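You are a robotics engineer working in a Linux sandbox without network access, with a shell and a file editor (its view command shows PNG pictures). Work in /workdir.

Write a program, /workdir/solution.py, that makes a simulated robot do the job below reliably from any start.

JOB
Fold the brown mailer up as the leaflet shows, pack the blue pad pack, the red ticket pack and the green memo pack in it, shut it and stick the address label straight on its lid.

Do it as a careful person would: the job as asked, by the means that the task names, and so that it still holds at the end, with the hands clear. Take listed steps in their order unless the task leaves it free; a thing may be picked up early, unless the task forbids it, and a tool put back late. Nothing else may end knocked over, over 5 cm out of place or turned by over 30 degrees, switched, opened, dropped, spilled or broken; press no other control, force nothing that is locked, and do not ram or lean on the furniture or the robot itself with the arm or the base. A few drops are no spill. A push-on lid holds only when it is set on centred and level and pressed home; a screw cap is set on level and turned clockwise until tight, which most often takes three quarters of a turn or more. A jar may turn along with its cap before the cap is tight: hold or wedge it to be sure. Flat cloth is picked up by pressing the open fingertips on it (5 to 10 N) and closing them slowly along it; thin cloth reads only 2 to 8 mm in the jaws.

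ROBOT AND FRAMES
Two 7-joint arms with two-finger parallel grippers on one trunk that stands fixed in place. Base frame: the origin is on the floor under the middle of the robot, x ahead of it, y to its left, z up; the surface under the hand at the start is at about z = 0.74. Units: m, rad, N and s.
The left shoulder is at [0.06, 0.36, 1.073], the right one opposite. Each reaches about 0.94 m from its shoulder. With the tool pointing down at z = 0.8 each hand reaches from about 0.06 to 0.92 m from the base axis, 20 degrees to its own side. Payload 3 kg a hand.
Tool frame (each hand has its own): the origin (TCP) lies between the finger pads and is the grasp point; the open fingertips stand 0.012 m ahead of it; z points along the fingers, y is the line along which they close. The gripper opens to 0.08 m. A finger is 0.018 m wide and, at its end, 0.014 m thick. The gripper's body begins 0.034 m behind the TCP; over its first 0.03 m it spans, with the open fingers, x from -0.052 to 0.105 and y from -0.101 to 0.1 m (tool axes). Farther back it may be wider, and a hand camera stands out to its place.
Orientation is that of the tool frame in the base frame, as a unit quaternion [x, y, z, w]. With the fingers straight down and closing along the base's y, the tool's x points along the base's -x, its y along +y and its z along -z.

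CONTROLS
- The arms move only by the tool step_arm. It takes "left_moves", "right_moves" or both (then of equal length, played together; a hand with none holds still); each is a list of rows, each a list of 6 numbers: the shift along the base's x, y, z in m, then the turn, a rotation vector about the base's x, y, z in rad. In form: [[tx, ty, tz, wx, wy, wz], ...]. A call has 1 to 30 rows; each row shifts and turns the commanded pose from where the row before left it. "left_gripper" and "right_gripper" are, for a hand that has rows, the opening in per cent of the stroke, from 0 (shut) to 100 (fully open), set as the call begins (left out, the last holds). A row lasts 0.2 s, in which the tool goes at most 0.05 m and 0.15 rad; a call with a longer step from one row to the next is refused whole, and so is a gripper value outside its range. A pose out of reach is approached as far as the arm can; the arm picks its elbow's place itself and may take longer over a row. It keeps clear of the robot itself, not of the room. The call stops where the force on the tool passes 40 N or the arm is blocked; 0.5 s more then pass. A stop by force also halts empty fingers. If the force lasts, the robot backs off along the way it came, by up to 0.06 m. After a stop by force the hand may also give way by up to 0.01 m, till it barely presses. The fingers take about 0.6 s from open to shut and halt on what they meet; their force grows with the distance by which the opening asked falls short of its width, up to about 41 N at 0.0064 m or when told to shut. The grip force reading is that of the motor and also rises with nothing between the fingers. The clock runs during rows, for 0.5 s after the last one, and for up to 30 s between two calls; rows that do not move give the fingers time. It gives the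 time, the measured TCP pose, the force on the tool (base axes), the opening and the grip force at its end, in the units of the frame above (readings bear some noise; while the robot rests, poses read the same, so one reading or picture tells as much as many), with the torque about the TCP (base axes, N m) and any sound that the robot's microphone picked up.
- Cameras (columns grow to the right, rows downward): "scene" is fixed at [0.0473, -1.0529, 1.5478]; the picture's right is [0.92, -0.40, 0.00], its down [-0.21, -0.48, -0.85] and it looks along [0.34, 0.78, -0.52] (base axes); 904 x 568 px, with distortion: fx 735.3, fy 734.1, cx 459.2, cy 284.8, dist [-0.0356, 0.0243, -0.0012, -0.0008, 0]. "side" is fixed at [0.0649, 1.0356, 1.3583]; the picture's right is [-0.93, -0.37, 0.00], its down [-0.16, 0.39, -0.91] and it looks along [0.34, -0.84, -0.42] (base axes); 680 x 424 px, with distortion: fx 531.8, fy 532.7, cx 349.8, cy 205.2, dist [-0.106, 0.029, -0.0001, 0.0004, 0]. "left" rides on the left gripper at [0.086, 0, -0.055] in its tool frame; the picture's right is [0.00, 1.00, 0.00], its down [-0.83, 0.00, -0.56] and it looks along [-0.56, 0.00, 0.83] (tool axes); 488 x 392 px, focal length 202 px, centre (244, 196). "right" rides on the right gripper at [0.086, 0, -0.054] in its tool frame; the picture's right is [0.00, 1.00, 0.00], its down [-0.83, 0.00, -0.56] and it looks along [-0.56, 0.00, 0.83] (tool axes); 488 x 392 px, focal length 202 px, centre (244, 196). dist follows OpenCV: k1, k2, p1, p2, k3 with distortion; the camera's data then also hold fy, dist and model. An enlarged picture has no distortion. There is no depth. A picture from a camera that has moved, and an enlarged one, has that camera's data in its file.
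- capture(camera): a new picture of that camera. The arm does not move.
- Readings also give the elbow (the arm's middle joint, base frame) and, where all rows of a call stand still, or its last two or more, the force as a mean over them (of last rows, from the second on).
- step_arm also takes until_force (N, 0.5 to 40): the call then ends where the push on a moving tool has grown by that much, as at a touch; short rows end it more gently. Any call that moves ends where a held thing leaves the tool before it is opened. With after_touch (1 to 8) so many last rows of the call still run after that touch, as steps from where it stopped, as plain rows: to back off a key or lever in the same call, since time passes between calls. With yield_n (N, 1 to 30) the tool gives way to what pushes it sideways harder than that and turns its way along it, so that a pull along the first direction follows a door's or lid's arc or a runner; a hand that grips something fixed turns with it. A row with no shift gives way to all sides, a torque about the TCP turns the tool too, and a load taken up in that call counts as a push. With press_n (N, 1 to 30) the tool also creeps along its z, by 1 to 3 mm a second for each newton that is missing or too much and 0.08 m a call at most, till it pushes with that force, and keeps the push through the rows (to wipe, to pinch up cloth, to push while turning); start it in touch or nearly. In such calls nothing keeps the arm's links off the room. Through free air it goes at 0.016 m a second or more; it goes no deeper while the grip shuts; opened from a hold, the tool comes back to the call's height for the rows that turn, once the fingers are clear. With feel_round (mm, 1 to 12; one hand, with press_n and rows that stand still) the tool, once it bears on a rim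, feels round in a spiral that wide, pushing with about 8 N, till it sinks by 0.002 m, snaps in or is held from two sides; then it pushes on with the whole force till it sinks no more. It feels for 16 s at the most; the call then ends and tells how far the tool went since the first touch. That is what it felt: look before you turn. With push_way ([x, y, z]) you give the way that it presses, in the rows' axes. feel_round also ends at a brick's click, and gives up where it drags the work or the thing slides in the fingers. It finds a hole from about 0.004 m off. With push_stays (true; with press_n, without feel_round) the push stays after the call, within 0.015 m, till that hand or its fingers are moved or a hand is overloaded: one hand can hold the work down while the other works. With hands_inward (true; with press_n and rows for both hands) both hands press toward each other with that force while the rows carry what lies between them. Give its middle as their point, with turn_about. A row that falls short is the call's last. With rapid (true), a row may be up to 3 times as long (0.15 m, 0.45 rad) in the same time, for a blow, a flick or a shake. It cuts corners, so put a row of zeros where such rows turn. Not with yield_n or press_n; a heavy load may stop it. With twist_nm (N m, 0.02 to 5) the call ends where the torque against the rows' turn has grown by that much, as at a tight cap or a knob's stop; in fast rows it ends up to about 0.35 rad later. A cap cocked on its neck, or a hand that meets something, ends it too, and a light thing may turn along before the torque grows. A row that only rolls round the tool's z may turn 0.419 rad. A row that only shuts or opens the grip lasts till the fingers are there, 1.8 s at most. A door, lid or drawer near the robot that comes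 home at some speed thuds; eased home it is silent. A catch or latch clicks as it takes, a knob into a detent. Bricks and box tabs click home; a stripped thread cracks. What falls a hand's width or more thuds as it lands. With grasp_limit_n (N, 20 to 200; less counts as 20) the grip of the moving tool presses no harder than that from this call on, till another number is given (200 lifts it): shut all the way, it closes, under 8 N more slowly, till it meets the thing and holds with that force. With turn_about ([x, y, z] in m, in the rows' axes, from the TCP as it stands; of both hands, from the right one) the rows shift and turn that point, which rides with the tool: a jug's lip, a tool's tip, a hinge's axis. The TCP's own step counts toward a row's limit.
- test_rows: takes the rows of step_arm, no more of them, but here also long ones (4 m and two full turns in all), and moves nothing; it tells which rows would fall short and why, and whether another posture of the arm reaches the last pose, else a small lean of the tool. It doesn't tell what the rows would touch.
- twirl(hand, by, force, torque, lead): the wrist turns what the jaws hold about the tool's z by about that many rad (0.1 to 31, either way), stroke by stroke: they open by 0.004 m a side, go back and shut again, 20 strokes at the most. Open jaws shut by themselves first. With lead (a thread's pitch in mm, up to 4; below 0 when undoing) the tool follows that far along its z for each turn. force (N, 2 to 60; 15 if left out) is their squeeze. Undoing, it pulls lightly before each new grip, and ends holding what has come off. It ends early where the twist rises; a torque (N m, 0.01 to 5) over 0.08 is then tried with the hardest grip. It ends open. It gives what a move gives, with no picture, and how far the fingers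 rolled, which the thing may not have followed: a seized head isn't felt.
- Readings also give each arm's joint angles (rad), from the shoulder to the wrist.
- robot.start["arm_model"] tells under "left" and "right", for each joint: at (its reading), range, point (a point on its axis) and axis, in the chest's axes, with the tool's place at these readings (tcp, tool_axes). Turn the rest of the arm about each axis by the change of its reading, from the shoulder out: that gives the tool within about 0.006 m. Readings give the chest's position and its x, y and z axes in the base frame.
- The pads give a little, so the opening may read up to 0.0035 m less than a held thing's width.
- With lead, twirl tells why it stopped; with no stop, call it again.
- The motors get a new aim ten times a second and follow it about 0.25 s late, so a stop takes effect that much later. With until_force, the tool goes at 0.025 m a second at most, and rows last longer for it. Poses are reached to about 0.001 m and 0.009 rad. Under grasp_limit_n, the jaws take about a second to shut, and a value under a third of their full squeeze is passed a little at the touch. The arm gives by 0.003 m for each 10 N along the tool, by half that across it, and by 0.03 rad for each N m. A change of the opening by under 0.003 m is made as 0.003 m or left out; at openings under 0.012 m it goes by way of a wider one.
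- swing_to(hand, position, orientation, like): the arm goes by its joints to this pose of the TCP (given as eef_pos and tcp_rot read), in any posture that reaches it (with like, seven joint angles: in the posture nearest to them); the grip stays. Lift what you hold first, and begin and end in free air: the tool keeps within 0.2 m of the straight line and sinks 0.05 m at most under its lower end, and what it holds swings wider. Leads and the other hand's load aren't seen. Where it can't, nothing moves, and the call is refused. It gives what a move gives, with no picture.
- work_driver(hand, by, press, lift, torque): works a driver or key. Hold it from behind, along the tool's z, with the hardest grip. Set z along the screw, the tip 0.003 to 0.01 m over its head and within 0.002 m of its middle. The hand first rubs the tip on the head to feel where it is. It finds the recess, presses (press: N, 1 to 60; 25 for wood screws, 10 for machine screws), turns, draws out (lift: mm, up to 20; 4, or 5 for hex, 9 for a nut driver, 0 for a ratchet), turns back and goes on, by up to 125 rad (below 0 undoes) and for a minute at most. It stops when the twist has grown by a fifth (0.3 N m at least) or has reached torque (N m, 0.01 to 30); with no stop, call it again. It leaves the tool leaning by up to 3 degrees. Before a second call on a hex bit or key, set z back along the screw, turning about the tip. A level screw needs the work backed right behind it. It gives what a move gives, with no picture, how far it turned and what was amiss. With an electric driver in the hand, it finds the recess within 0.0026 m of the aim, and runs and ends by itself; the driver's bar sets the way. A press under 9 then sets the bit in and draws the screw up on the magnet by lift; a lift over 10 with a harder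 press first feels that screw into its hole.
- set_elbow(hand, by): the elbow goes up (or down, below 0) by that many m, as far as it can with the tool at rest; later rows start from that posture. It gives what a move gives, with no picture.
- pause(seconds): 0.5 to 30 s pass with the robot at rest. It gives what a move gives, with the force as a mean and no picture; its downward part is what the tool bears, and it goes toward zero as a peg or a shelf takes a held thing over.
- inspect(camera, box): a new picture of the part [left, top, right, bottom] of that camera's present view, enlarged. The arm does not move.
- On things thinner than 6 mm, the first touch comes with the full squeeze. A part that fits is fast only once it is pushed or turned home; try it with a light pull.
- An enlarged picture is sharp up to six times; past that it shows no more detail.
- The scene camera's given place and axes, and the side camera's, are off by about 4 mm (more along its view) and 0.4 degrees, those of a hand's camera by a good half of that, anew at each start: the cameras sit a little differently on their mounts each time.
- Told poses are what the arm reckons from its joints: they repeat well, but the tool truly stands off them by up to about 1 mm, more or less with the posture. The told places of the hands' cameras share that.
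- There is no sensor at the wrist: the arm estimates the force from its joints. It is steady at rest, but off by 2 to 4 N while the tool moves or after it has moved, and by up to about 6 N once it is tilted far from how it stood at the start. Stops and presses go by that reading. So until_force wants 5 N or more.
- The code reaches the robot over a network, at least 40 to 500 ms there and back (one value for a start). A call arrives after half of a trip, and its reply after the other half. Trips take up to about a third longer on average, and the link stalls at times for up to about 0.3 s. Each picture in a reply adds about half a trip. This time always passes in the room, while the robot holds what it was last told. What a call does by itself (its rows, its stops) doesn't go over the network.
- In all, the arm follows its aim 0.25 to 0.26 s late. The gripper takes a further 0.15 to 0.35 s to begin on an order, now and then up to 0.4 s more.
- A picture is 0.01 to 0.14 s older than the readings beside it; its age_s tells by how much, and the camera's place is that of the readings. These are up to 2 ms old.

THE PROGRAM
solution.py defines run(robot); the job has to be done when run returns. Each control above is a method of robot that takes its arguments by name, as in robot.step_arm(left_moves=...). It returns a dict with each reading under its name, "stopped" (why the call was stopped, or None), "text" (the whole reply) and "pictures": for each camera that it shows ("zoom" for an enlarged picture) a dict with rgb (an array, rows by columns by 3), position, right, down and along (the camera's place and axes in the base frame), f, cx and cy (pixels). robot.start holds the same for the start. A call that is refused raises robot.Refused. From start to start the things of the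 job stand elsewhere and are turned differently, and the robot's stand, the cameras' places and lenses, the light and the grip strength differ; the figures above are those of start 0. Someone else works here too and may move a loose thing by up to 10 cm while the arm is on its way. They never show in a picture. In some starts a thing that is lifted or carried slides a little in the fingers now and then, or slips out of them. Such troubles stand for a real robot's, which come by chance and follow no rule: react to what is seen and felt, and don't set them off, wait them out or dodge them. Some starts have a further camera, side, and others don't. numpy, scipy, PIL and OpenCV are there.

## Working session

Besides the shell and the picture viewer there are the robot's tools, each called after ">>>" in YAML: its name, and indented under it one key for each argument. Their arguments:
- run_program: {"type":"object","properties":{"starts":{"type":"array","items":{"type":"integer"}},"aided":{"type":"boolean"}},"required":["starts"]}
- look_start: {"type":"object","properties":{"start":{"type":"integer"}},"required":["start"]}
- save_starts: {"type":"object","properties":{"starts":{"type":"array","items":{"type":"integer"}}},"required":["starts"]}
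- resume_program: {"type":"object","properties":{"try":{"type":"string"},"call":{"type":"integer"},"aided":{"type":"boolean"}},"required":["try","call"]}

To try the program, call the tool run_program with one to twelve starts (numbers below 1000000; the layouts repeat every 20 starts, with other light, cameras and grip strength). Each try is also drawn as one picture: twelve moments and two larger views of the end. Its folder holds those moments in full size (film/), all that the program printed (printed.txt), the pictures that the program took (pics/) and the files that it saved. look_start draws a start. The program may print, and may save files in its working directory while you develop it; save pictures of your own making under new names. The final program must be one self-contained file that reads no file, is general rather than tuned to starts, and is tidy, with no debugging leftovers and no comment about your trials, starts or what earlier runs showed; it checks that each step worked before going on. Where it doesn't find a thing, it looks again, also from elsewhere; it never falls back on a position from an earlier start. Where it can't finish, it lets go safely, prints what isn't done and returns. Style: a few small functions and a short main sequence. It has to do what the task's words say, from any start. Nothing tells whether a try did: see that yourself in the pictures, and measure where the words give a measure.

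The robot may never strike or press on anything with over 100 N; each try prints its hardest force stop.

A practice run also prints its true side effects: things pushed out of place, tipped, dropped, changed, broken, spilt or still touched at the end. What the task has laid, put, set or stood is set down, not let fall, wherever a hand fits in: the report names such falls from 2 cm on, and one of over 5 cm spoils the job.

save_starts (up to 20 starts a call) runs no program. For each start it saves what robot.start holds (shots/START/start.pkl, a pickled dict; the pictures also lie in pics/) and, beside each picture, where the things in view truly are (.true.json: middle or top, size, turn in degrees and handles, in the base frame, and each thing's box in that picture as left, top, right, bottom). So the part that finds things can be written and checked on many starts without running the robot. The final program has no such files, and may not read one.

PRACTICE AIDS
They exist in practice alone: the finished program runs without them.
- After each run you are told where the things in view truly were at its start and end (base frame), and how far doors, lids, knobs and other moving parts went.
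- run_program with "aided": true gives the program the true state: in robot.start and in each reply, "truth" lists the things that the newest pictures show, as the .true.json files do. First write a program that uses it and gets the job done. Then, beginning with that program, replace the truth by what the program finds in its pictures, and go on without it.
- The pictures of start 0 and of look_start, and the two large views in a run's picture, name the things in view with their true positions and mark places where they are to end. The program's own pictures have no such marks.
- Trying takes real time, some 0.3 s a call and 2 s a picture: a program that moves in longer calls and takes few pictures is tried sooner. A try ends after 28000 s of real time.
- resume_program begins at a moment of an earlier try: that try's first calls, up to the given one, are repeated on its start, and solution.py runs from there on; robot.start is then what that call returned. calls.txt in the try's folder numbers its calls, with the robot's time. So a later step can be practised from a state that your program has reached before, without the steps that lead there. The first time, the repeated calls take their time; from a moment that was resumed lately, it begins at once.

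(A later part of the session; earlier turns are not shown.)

View /tmp/m0.png

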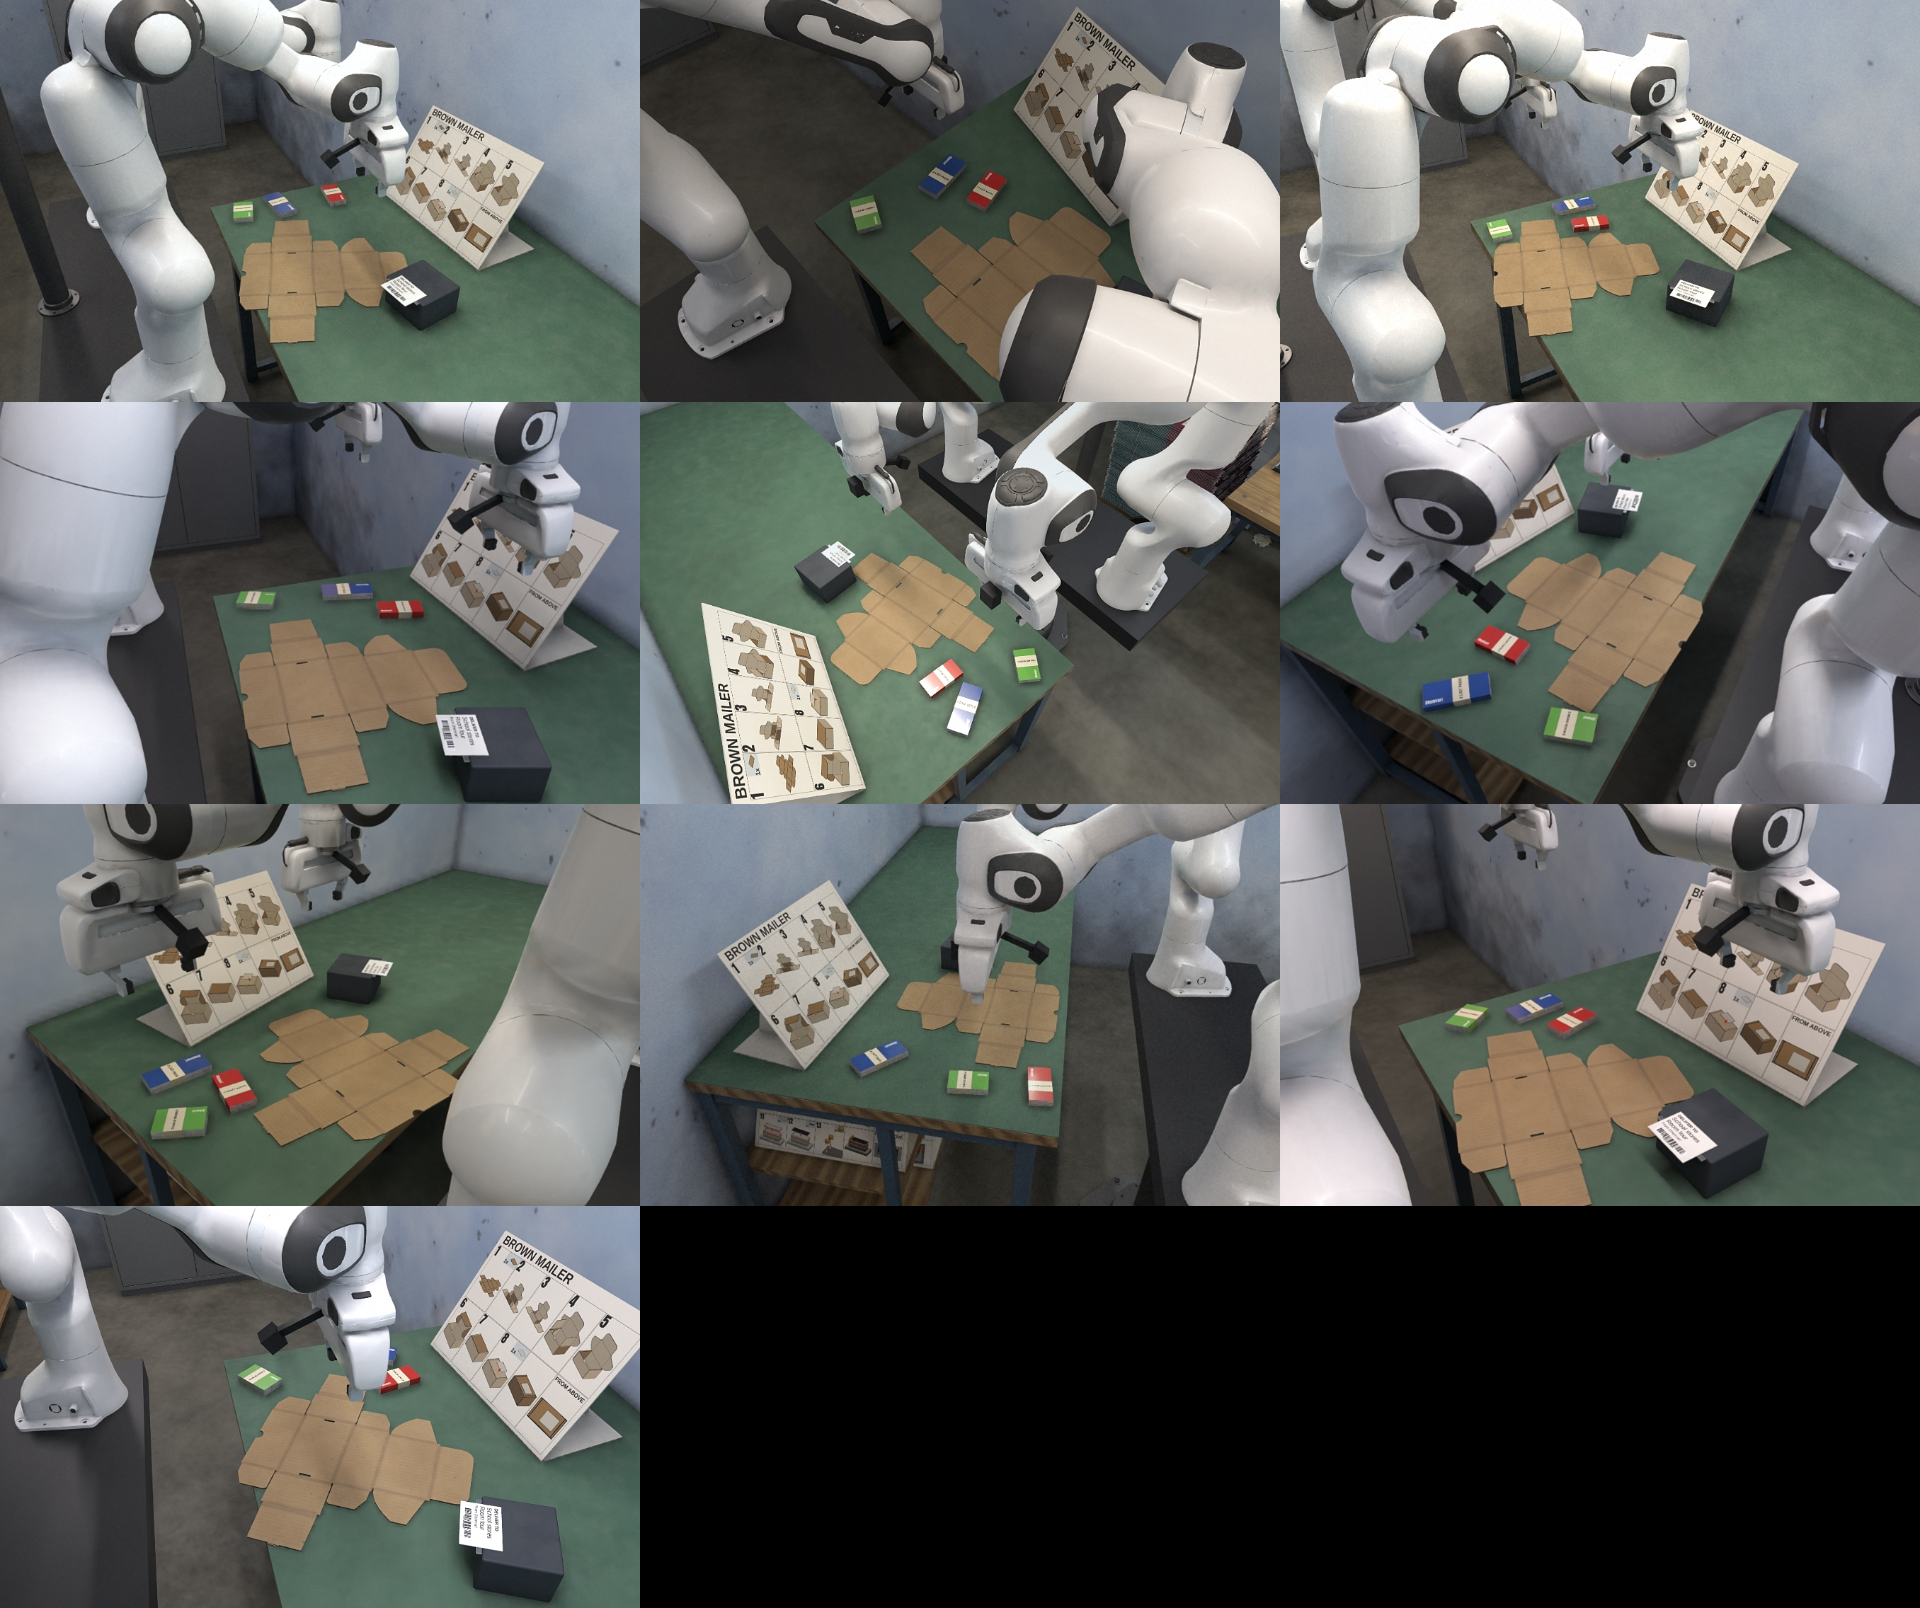

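View /tmp/m1.png

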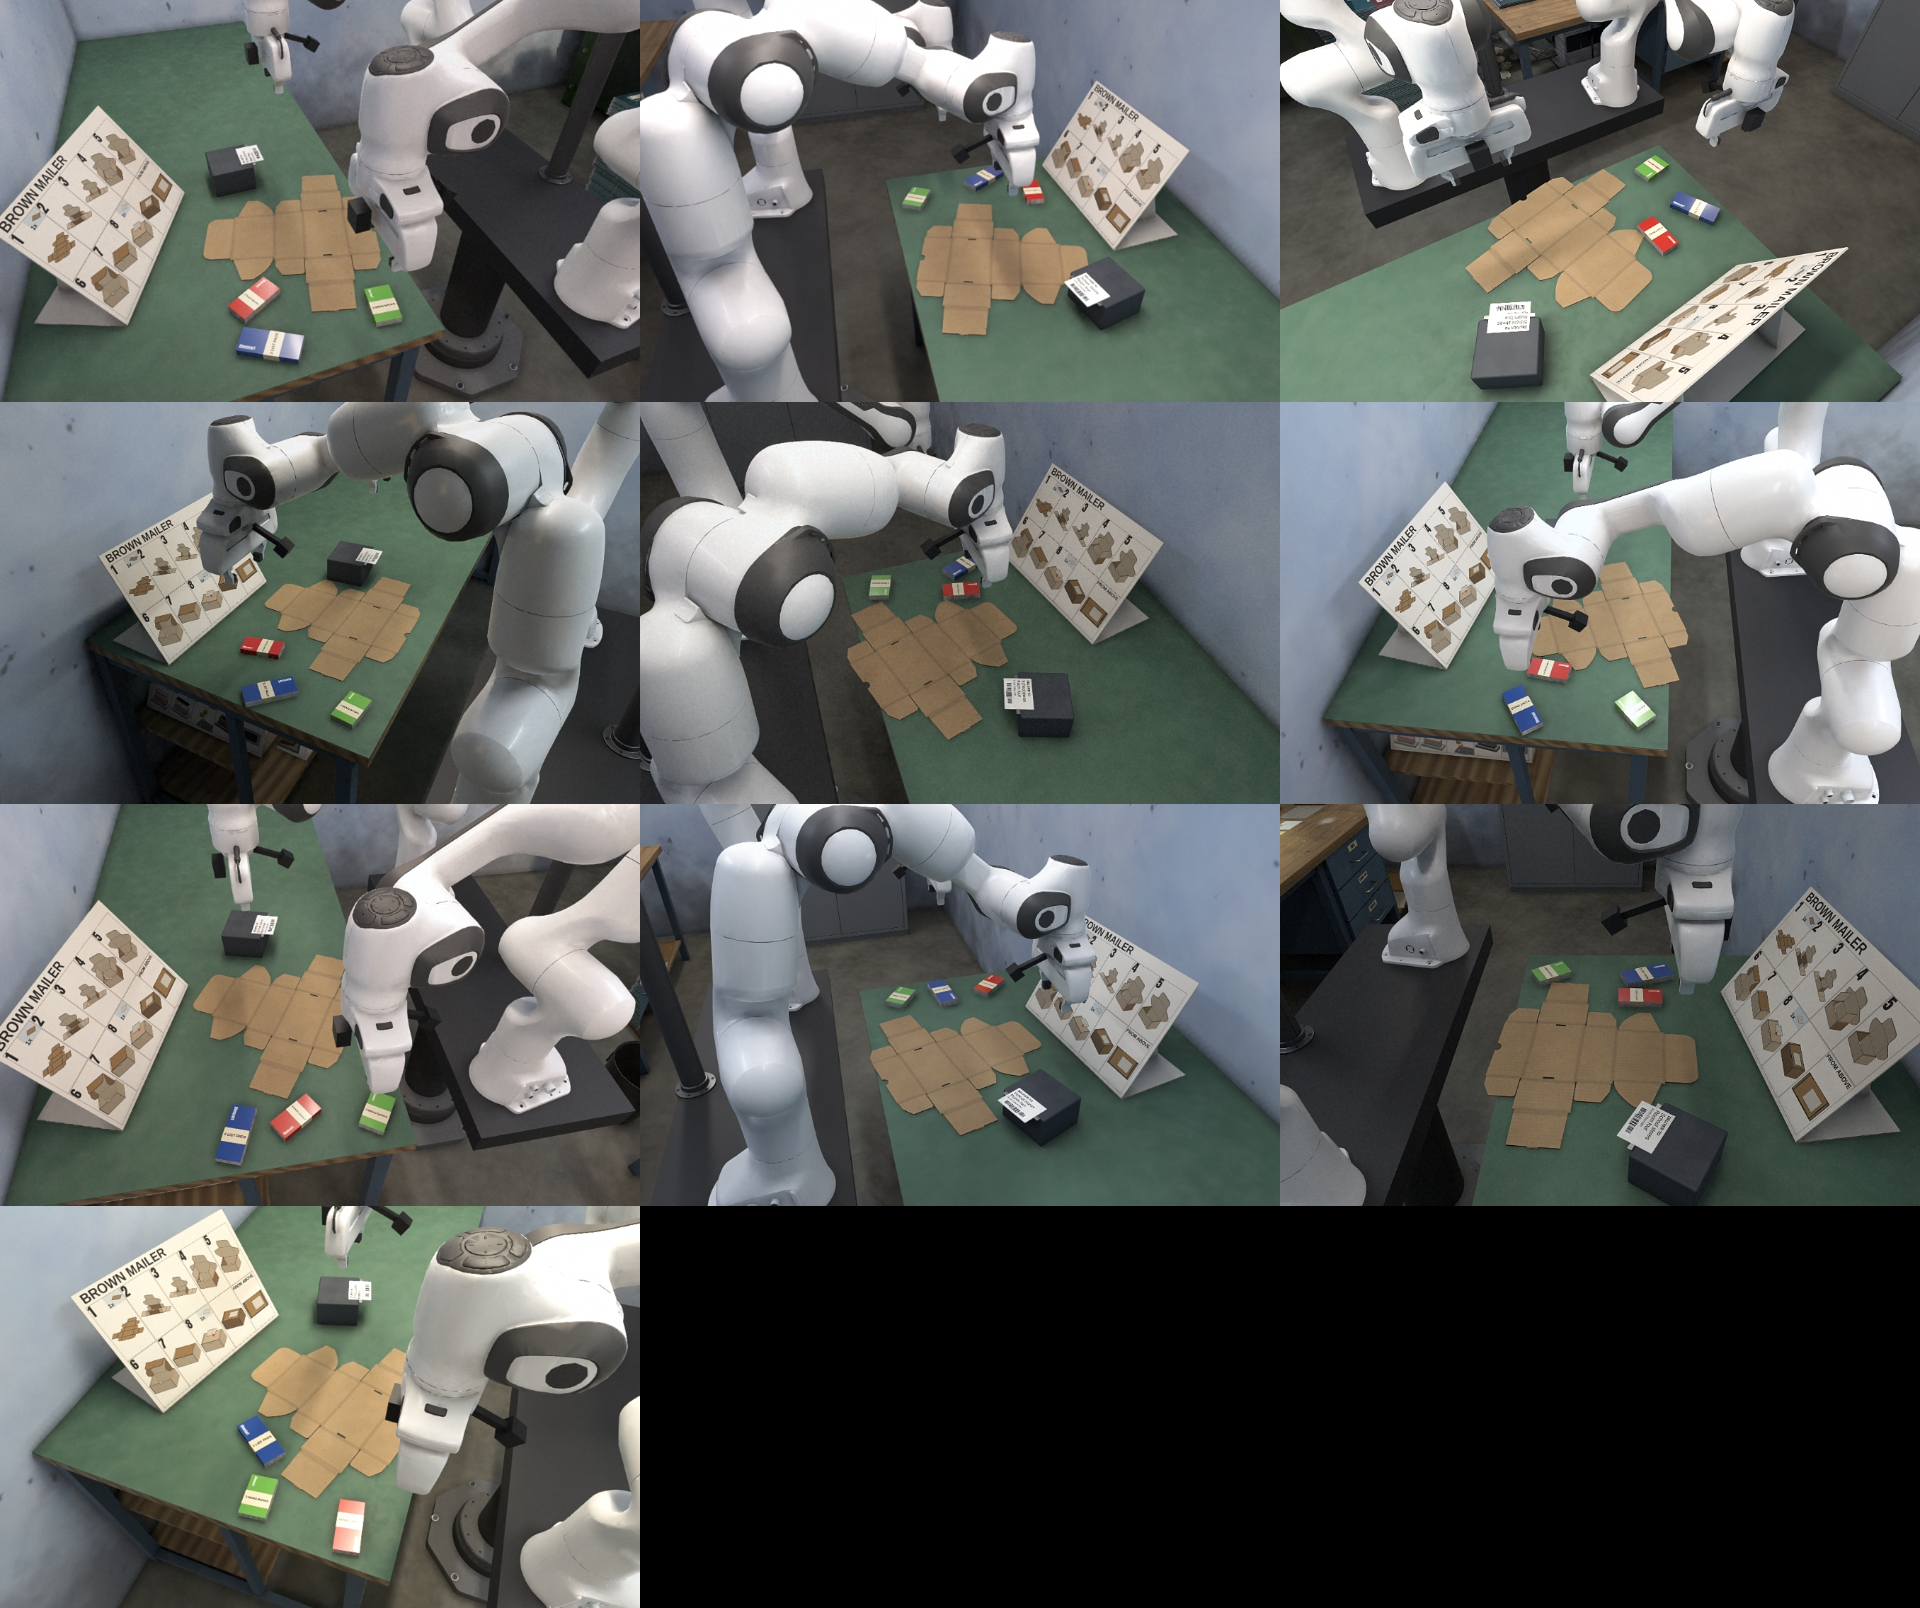

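```bash
cd /workdir; ls
```

```text
pics
shots
start0
```

```bash
cd /workdir; mkdir -p dev; cat > solution.py <<'EOF'
import numpy as np, json, pickle
from scipy.spatial.transform import Rotation as R
from PIL import Image
def run(robot):
    s=robot.start
    print(json.dumps(s.get('truth'),default=str))
    # right hand: camera straight down above the blank
    def go(hand,p,Rm,cur):
        p0=np.array(cur[hand+'_eef_pos']);R0=R.from_quat(cur[hand+'_tcp_rot'])
        d=np.array(p)-p0; w=(Rm*R0.inv()).as_rotvec()
        n=int(max(np.linalg.norm(d)/0.04,np.linalg.norm(w)/0.12))+1
        r=robot.step_arm(**{hand+'_moves':[list(d/n)+list(w/n)]*n})
        print(r['text']); print(list(r['pictures']))
        return r
    down=R.from_quat([0,1,0,0])
    r=go('left',[0.5,0.45,1.1],down,s)
    r=go('right',[0.62,-0.10,1.08],R.from_rotvec([0,-0.55,0])*down,r)
    robot.capture(camera='right')
    for b in ([100,20,390,200],):
        robot.inspect(camera='right',box=b)
    r=go('right',[0.42,-0.08,1.05],R.from_rotvec([0,0.59,0])*down,r)
    for b in ([530,110,900,450],[560,140,720,300],[680,170,900,330],[530,220,700,380],[660,270,860,440]):
        robot.inspect(camera='scene',box=b)
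    r=robot.capture(camera='right')
    print(json.dumps(r.get('truth'),default=str))
    for b in ([0,0,488,392],[0,0,244,196],[244,0,488,196],[0,196,244,392],[244,196,488,392]):
        robot.inspect(camera='right',box=b)
EOF
```

```text
(no output)
```

>>> run_program:
  starts: [8]
  aided: true

```text
start 8: the program ran to its end; ended at 12 s after 16 calls; force stops 0; side effects: none; picture: runs/002_start8/film.png
truly, at the start (base frame, m): brown mailer middle [0.367, -0.053, 0.741], turned -106.0 degrees; blue pad pack middle [0.519, 0.225, 0.748], turned -174.0 degrees; brown mailer inside top [0.371, -0.055, 0.743], turned -106.0 degrees; red ticket pack middle [0.56, 0.128, 0.748], turned -166.0 degrees; green memo pack middle [0.378, 0.264, 0.748], turned 37.0 degrees; address label middle [0.484, -0.309, 0.816], turned -92.0 degrees; label feeder middle [0.537, -0.311, 0.777], turned -92.0 degrees; brown mailer right lid wing middle [0.505, -0.195, 0.741], turned to 0.0 degrees (shut 90.0, open 0.0); brown mailer tuck flap middle [0.612, -0.124, 0.741], turned to -0.0 degrees (shut 90.0, open 0.0); mailer leaflet middle [0.828, -0.098, 0.873], turned -83.0 degrees; brown mailer lid middle [0.533, -0.101, 0.741], turned to -0.0 degrees (shut 90.0, open 0.0); brown mailer right back ear middle [0.421, -0.176, 0.741], turned to 0.0 degrees (shut 90.0, open 0.0); brown mailer back wall middle [0.451, -0.078, 0.741], turned to -0.0 degrees (shut 90.0, open 0.0); brown mailer left lid wing middle [0.56, -0.007, 0.741], turned to 0.0 degrees (shut 90.0, open 0.0); brown mailer left inner wall middle [0.422, 0.135, 0.741], turned to -0.0 degrees (shut 90.0, open 0.0); brown mailer right outer wall middle [0.335, -0.168, 0.741], turned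 to -0.0 degrees (shut 90.0, open 0.0)
truly, at the end (base frame, m): brown mailer middle [0.367, -0.053, 0.741], turned -106.0 degrees; blue pad pack middle [0.519, 0.225, 0.748], turned -174.0 degrees; brown mailer inside top [0.371, -0.055, 0.743], turned -106.0 degrees; red ticket pack middle [0.56, 0.128, 0.748], turned -166.0 degrees; green memo pack middle [0.378, 0.264, 0.748], turned 37.0 degrees; address label middle [0.484, -0.309, 0.816], turned -92.0 degrees; brown mailer back wall middle [0.451, -0.078, 0.741], turned to -0.0 degrees (shut 90.0, open 0.0); brown mailer right back ear middle [0.421, -0.176, 0.741], turned to 0.0 degrees (shut 90.0, open 0.0); brown mailer lid middle [0.533, -0.101, 0.741], turned to -0.0 degrees (shut 90.0, open 0.0); brown mailer left back ear middle [0.478, 0.022, 0.741], turned to 0.0 degrees (shut 90.0, open 0.0); brown mailer right outer wall middle [0.335, -0.168, 0.741], turned to -0.0 degrees (shut 90.0, open 0.0); brown mailer left outer wall middle [0.4, 0.061, 0.741], turned to -0.0 degrees (shut 90.0, open 0.0); brown mailer right lid wing middle [0.505, -0.195, 0.741], turned to 0.0 degrees (shut 90.0, open 0.0); brown mailer front wall middle [0.284, -0.029, 0.741], turned to 0.0 degrees (shut 90.0, open 0.0); brown mailer left lid wing middle [0.56, -0.007, 0.741], turned to 0.0 degrees (shut 90.0, open 0.0); brown mailer right wall top middle [0.324, -0.205, 0.741], turned to -0.0 degrees (shut 90.0, open 0.0)
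truly, parts that move: brown mailer right lid wing turns from 90 (shut) to 0 (open) degrees: 0 at the start, 0 to 0 on the way, 0 at the end; brown mailer tuck flap turns from 90 (shut) to 0 (open) degrees: -0 at the start, -0 to -0 on the way, -0 at the end; brown mailer lid turns from 90 (shut) to 0 (open) degrees: -0 at the start, -0 to -0 on the way, -0 at the end; brown mailer right back ear turns from 90 (shut) to 0 (open) degrees: 0 at the start, 0 to 0 on the way, 0 at the end; brown mailer back wall turns from 90 (shut) to 0 (open) degrees: -0 at the start, -0 to -0 on the way, -0 at the end; brown mailer left lid wing turns from 90 (shut) to 0 (open) degrees: 0 at the start, 0 to 0 on the way, 0 at the end; brown mailer left inner wall turns from 90 (shut) to 0 (open) degrees: -0 at the start, -0 to -0 on the way, -0 at the end; brown mailer right outer wall turns from 90 (shut) to 0 (open) degrees: -0 at the start, -0 to -0 on the way, -0 at the end
076], "yaw": -106.0}, {"name": "red ticket pack", "centre": [0.56, 0.128, 0.748], "size": [0.1, 0.05, 0.016], "yaw": -166.0, "tilt": 0, "foot_top_z": [0.74, 0.756]}, {"name": "green memo pack", "centre": [0.378, 0.264, 0.748], "size": [0.085, 0.055, 0.016], "yaw": 37.0, "tilt": 0, "foot_top_z": [0.74, 0.756]}, {"name": "address label", "centre": [0.484, -0.309, 0.816], "size": [0.08, 0.06, 0.0], "yaw": -92.0, "tilt": 0, "foot_top_z": [0.815, 0.816]}, {"name": "brown mailer back wall", "centre": [0.451, -0.078, 0.741], "moves": "turns", "axis": [-0.28, -0.96, 0.0], "pivot": [0.417, -0.068, 0.741], "now": -0.0, "shut_open": [90.0, 0.0]}, {"name": "brown mailer right back ear", "centre": [0.421, -0.176, 0.741], "handles": [[0.413, -0.191, 0.741]], "moves": "turns", "axis": [-0.96, 0.28, 0.0], "pivot": [0.43, -0.155,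 0.741], "now": 0.0, "shut_open": [90.0, 0.0]}, {"name": "brown mailer lid", "centre": [0.533, -0.101, 0.741], "moves": "turns", "axis": [-0.28, -0.96, 0.0], "pivot": [0.485, -0.087, 0.741], "now": -0.0, "shut_open": [90.0, 0.0]}, {"name": "brown mailer left back ear", "centre": [0.478, 0.022, 0.741], "handles": [[0.479, 0.039, 0.741]], "moves": "turns", "axis": [0.96, -0.28, 0.0], "pivot": [0.474, -0.001, 0.741], "now": 0.0, "shut_open": [90.0, 0.0]}, {"name": "brown mailer right outer wall", "centre": [0.335, -0.168, 0.741], "moves": "turns", "axis": [-0.96, 0.28, 0.0], "pivot": [0.344, -0.133, 0.741], "now": -0.0, "shut_open": [90.0, 0.0]}, {"name": "brown mailer left outer wall", "centre": [0.4, 0.061, 0.741], "moves": "turns", "axis": [0.96, -0.28, 0.0], "pivot": [0.391, 0.027, 0.741], "now": -0.0, "shut_open": [90.0, 0.0]}, {"name": "brown mailer right lid wing", "centre": [0.505, -0.195, 0.741], "handles": [[0.506, -0.225, 0.741]], "moves": "turns", "axis": [-0.96, 0.28, 0.0], "pivot": [0.512, -0.17, 0.741], "now": 0.0, "shut_open": [90.0, 0.0]}, {"name": "brown mailer front wall", "centre": [0.284, -0.029, 0.741], "moves": "turns", "axis": [0.28, 0.96, 0.0], "pivot": [0.318, -0.039, 0.741], "now": 0.0, "shut_open": [90.0, 0.0]}, {"name": "brown mailer left lid wing", "centre": [0.56, -0.007, 0.741], "handles": [[0.576, 0.018, 0.741]], "moves": "turns", "axis": [0.96, -0.28, 0.0], "pivot": [0.552, -0.032, 0.741], "now": 0.0, "shut_open": [90.0, 0.0]}, {"name": "brown mailer right wall top", "centre": [0.324, -0.205, 0.741], "moves": "turns", "axis": [-0.96, 0.28, 0.0], "pivot": [0.325, -0.202, 0.741], "now": -0.0, "shut_open": [90.0, 0.0]}]
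```

```bash
cd /workdir/runs/002_start8; ls . pics film; cat calls.txt; head -c 5000 printed.txt | tail -c 2200
```

```text
.:
calls.txt
film
film.png
pics
printed.txt
solution.py

film:
00_0s.png
01_0s.png
02_0s.png
03_8s.png
04_8s.png
05_8s.png
06_8s.png
07_8s.png
08_8s.png
09_12s.png
10_12s.png
11_12s.png

pics:
000_left.json
000_left.png
000_right.json
000_right.png
000_scene.json
000_scene.png
000_side.json
000_side.png
003_right.json
003_right.png
004_zoom.json
004_zoom.png
007_zoom.json
007_zoom.png
008_zoom.json
008_zoom.png
009_zoom.json
009_zoom.png
010_zoom.json
010_zoom.png
011_zoom.json
011_zoom.png
012_right.json
012_right.png
013_zoom.json
013_zoom.png
014_zoom.json
014_zoom.png
015_zoom.json
015_zoom.png
016_zoom.json
016_zoom.png
017_zoom.json
017_zoom.png
1 1.4 s step_arm
2 3.9 s step_arm
3 4.1 s capture
4 4.4 s inspect
5 8.0 s step_arm
6 8.2 s inspect
7 8.5 s inspect
8 8.8 s inspect
9 9.1 s inspect
10 9.5 s inspect
11 9.8 s capture
12 10.1 s inspect
13 10.4 s inspect
14 10.7 s inspect
15 11.0 s inspect
16 11.3 s inspect
pen": [90.0, 0.0]}]
time_s: 1.4
left_eef_pos: [0.4995, 0.4501, 1.0999]
left_tcp_rot: [0.0, 1.0, -0.001, 0.001]
left_force: [-0.6, -2.9, 0.8]
left_ft_torque: [0.36, -0.11, -0.12]
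left_gripper_width: 0.08
left_grasp_force: 0.0
left_joint angles: [-0.075, -0.325, -0.119, 2.34, -0.04, 1.122, -0.171]
left_elbow: [0.036, 0.3679, 1.3991]
right_eef_pos: [0.626, -0.2687, 1.0184]
right_tcp_rot: [-0.001, 1.0, 0.0, 0.0]
right_force: [0.7, -0.5, 0.1]
right_ft_torque: [0.03, -0.11, -0.08]
right_gripper_width: 0.08
right_grasp_force: 0.0
right_joint angles: [0.086, 0.129, 0.077, 2.047, -0.012, 0.965, 0.166]
right_elbow: [0.1809, -0.343, 1.3762]
left joints allow a turn about the tool's z of: [4.189, -2.269]
chest position: [0.0004, -0.0003, 1.0729]
chest axes: [[1.0, 0.0, -0.0003], [0.0, 1.0, 0.0001], [0.0003, -0.0001, 1.0]]
[]
time_s: 3.9
left_eef_pos: [0.4999, 0.4496, 1.1001]
left_tcp_rot: [0.0, 1.0, 0.0, 0.0]
left_force: [-1.3, -2.0, 1.4]
left_ft_torque: [0.1, -0.08, -0.17]
left_gripper_width: 0.08
left_grasp_force: 0.0
left_joint angles: [-0.073, -0.321, -0.117, 2.337, -0.042, 1.124, -0.168]
left_elbow: [0.0368, 0.3681, 1.3992]
right_eef_pos: [0.6204, -0.1018, 1.0798]
right_tcp_rot: [0.001, 0.962, 0.0, 0.272]
right_force: [-1.0, 1.1, 0.9]
right_ft_torque: [0.0, -0.11, -0.06]
right_gripper_width: 0.08
right_grasp_force: 0.1
right_joint angles: [0.251, 0.017, 0.195, 2.19, -0.518, 0.482, 0.857]
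right_elbow: [0.1401, -0.3231, 1.3878]
right joints allow a turn about the tool's z of: [1.222, -4.363]
chest position: [0.0001, -0.0002, 1.0729]
chest axes: [[1.0, 0.0, 0.0], [0.0, 1.0, 0.0], [0.0, 0.0, 1.0]]
[]
time_s: 8.0
left_eef_pos: [0.4999, 0.4497, 1.1001]
left_tcp_rot: [0.0, 1.0, 0.0, 0.0]
left_force: [-1.6, -2.3, 1.0]
left_ft_torque: [0.08, -0.17, -0.15]
left_gripper_width: 0.08
left_grasp_force: 0.1
left_joint angles: [-0.073, -0.321, -0.117, 2.337, -0.042, 1.124, -0.168]
left_elbow: [0.0368, 0.3681, 1.3992]
right_eef_pos: [0.4199, -0.0792, 1.0508]
right_tcp_rot: [-0.001, 0.957, 0.0, -0.29]
right_force: [1.9, -1.2, 0.0]
right_ft_torque: [0.06, 0.14, -0.22]
right_gripper_width: 0.08
right_grasp_force: 0.0
right_joint angles: [0.3, 0.058, 0.237, 2.03, 0.276, 1.573, 0.464]
right
```

View /workdir/runs/002_start8/pics/007_zoom.png

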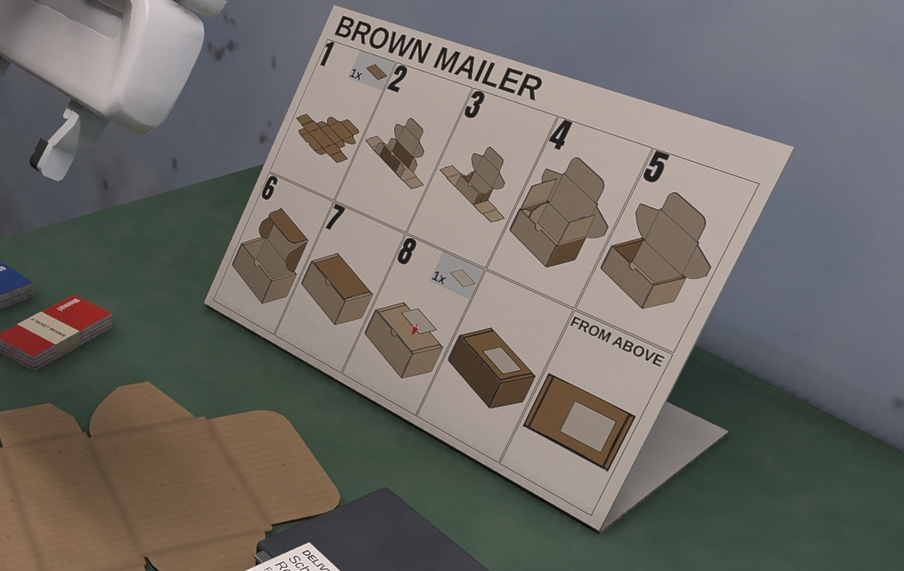

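View /workdir/runs/002_start8/pics/004_zoom.png

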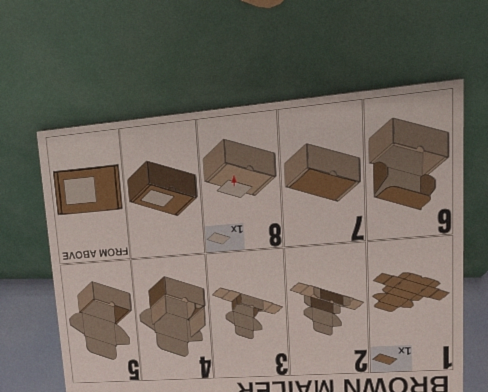

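View /workdir/runs/002_start8/pics/013_zoom.png

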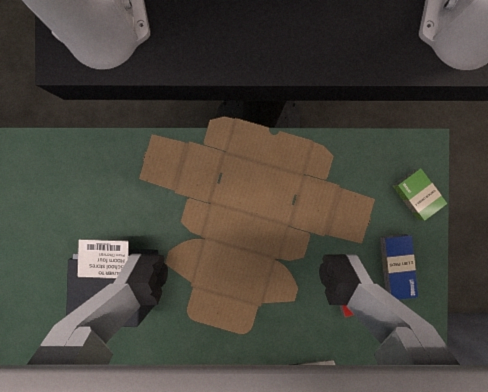

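```bash
cd /workdir/runs/002_start8/pics; python3 -c "
import cv2,numpy as np
ims=[cv2.imread(f'{i:03d}_zoom.png') for i in (8,9,10,11)]
print([i.shape for i in ims])
h=max(i.shape[0] for i in ims); w=max(i.shape[1] for i in ims)
ims=[cv2.copyMakeBorder(i,0,h-i.shape[0],0,w-i.shape[1],0) for i in ims]
cv2.imwrite('/tmp/a.png',np.vstack([np.hstack(ims[:2]),np.hstack(ims[2:])]))
ims=[cv2.imread(f'{i:03d}_zoom.png') for i in (14,15,16,17)]
print([i.shape for i in ims])
cv2.imwrite('/tmp/b.png',cv2.resize(np.vstack([np.hstack(ims[:2]),np.hstack(ims[2:])]),None,fx=1.6,fy=1.6,interpolation=cv2.INTER_CUBIC))
"; cat 014_zoom.json 008_zoom.json
```

```text
[(571, 904, 3), (571, 904, 3), (571, 904, 3), (571, 904, 3)]
[(392, 488, 3), (392, 488, 3), (392, 488, 3), (392, 488, 3)]
{"position": [0.3793, -0.0794, 1.1434], "right": [-0.0014, 1.0, 0.0015], "down": [1.0, 0.0014, 0.0097], "along": [0.0097, 0.0016, -1.0], "f": 404.8, "cx": 488.0, "cy": 392.0, "age_s": 0.046}{"position": [0.0956, -0.6933, 1.3355], "right": [0.8376, -0.5463, 0.0], "down": [-0.2731, -0.4188, -0.8661], "along": [0.4731, 0.7254, -0.5], "f": 2604.6, "cx": -191.3, "cy": 516.0, "age_s": 0.06}
```

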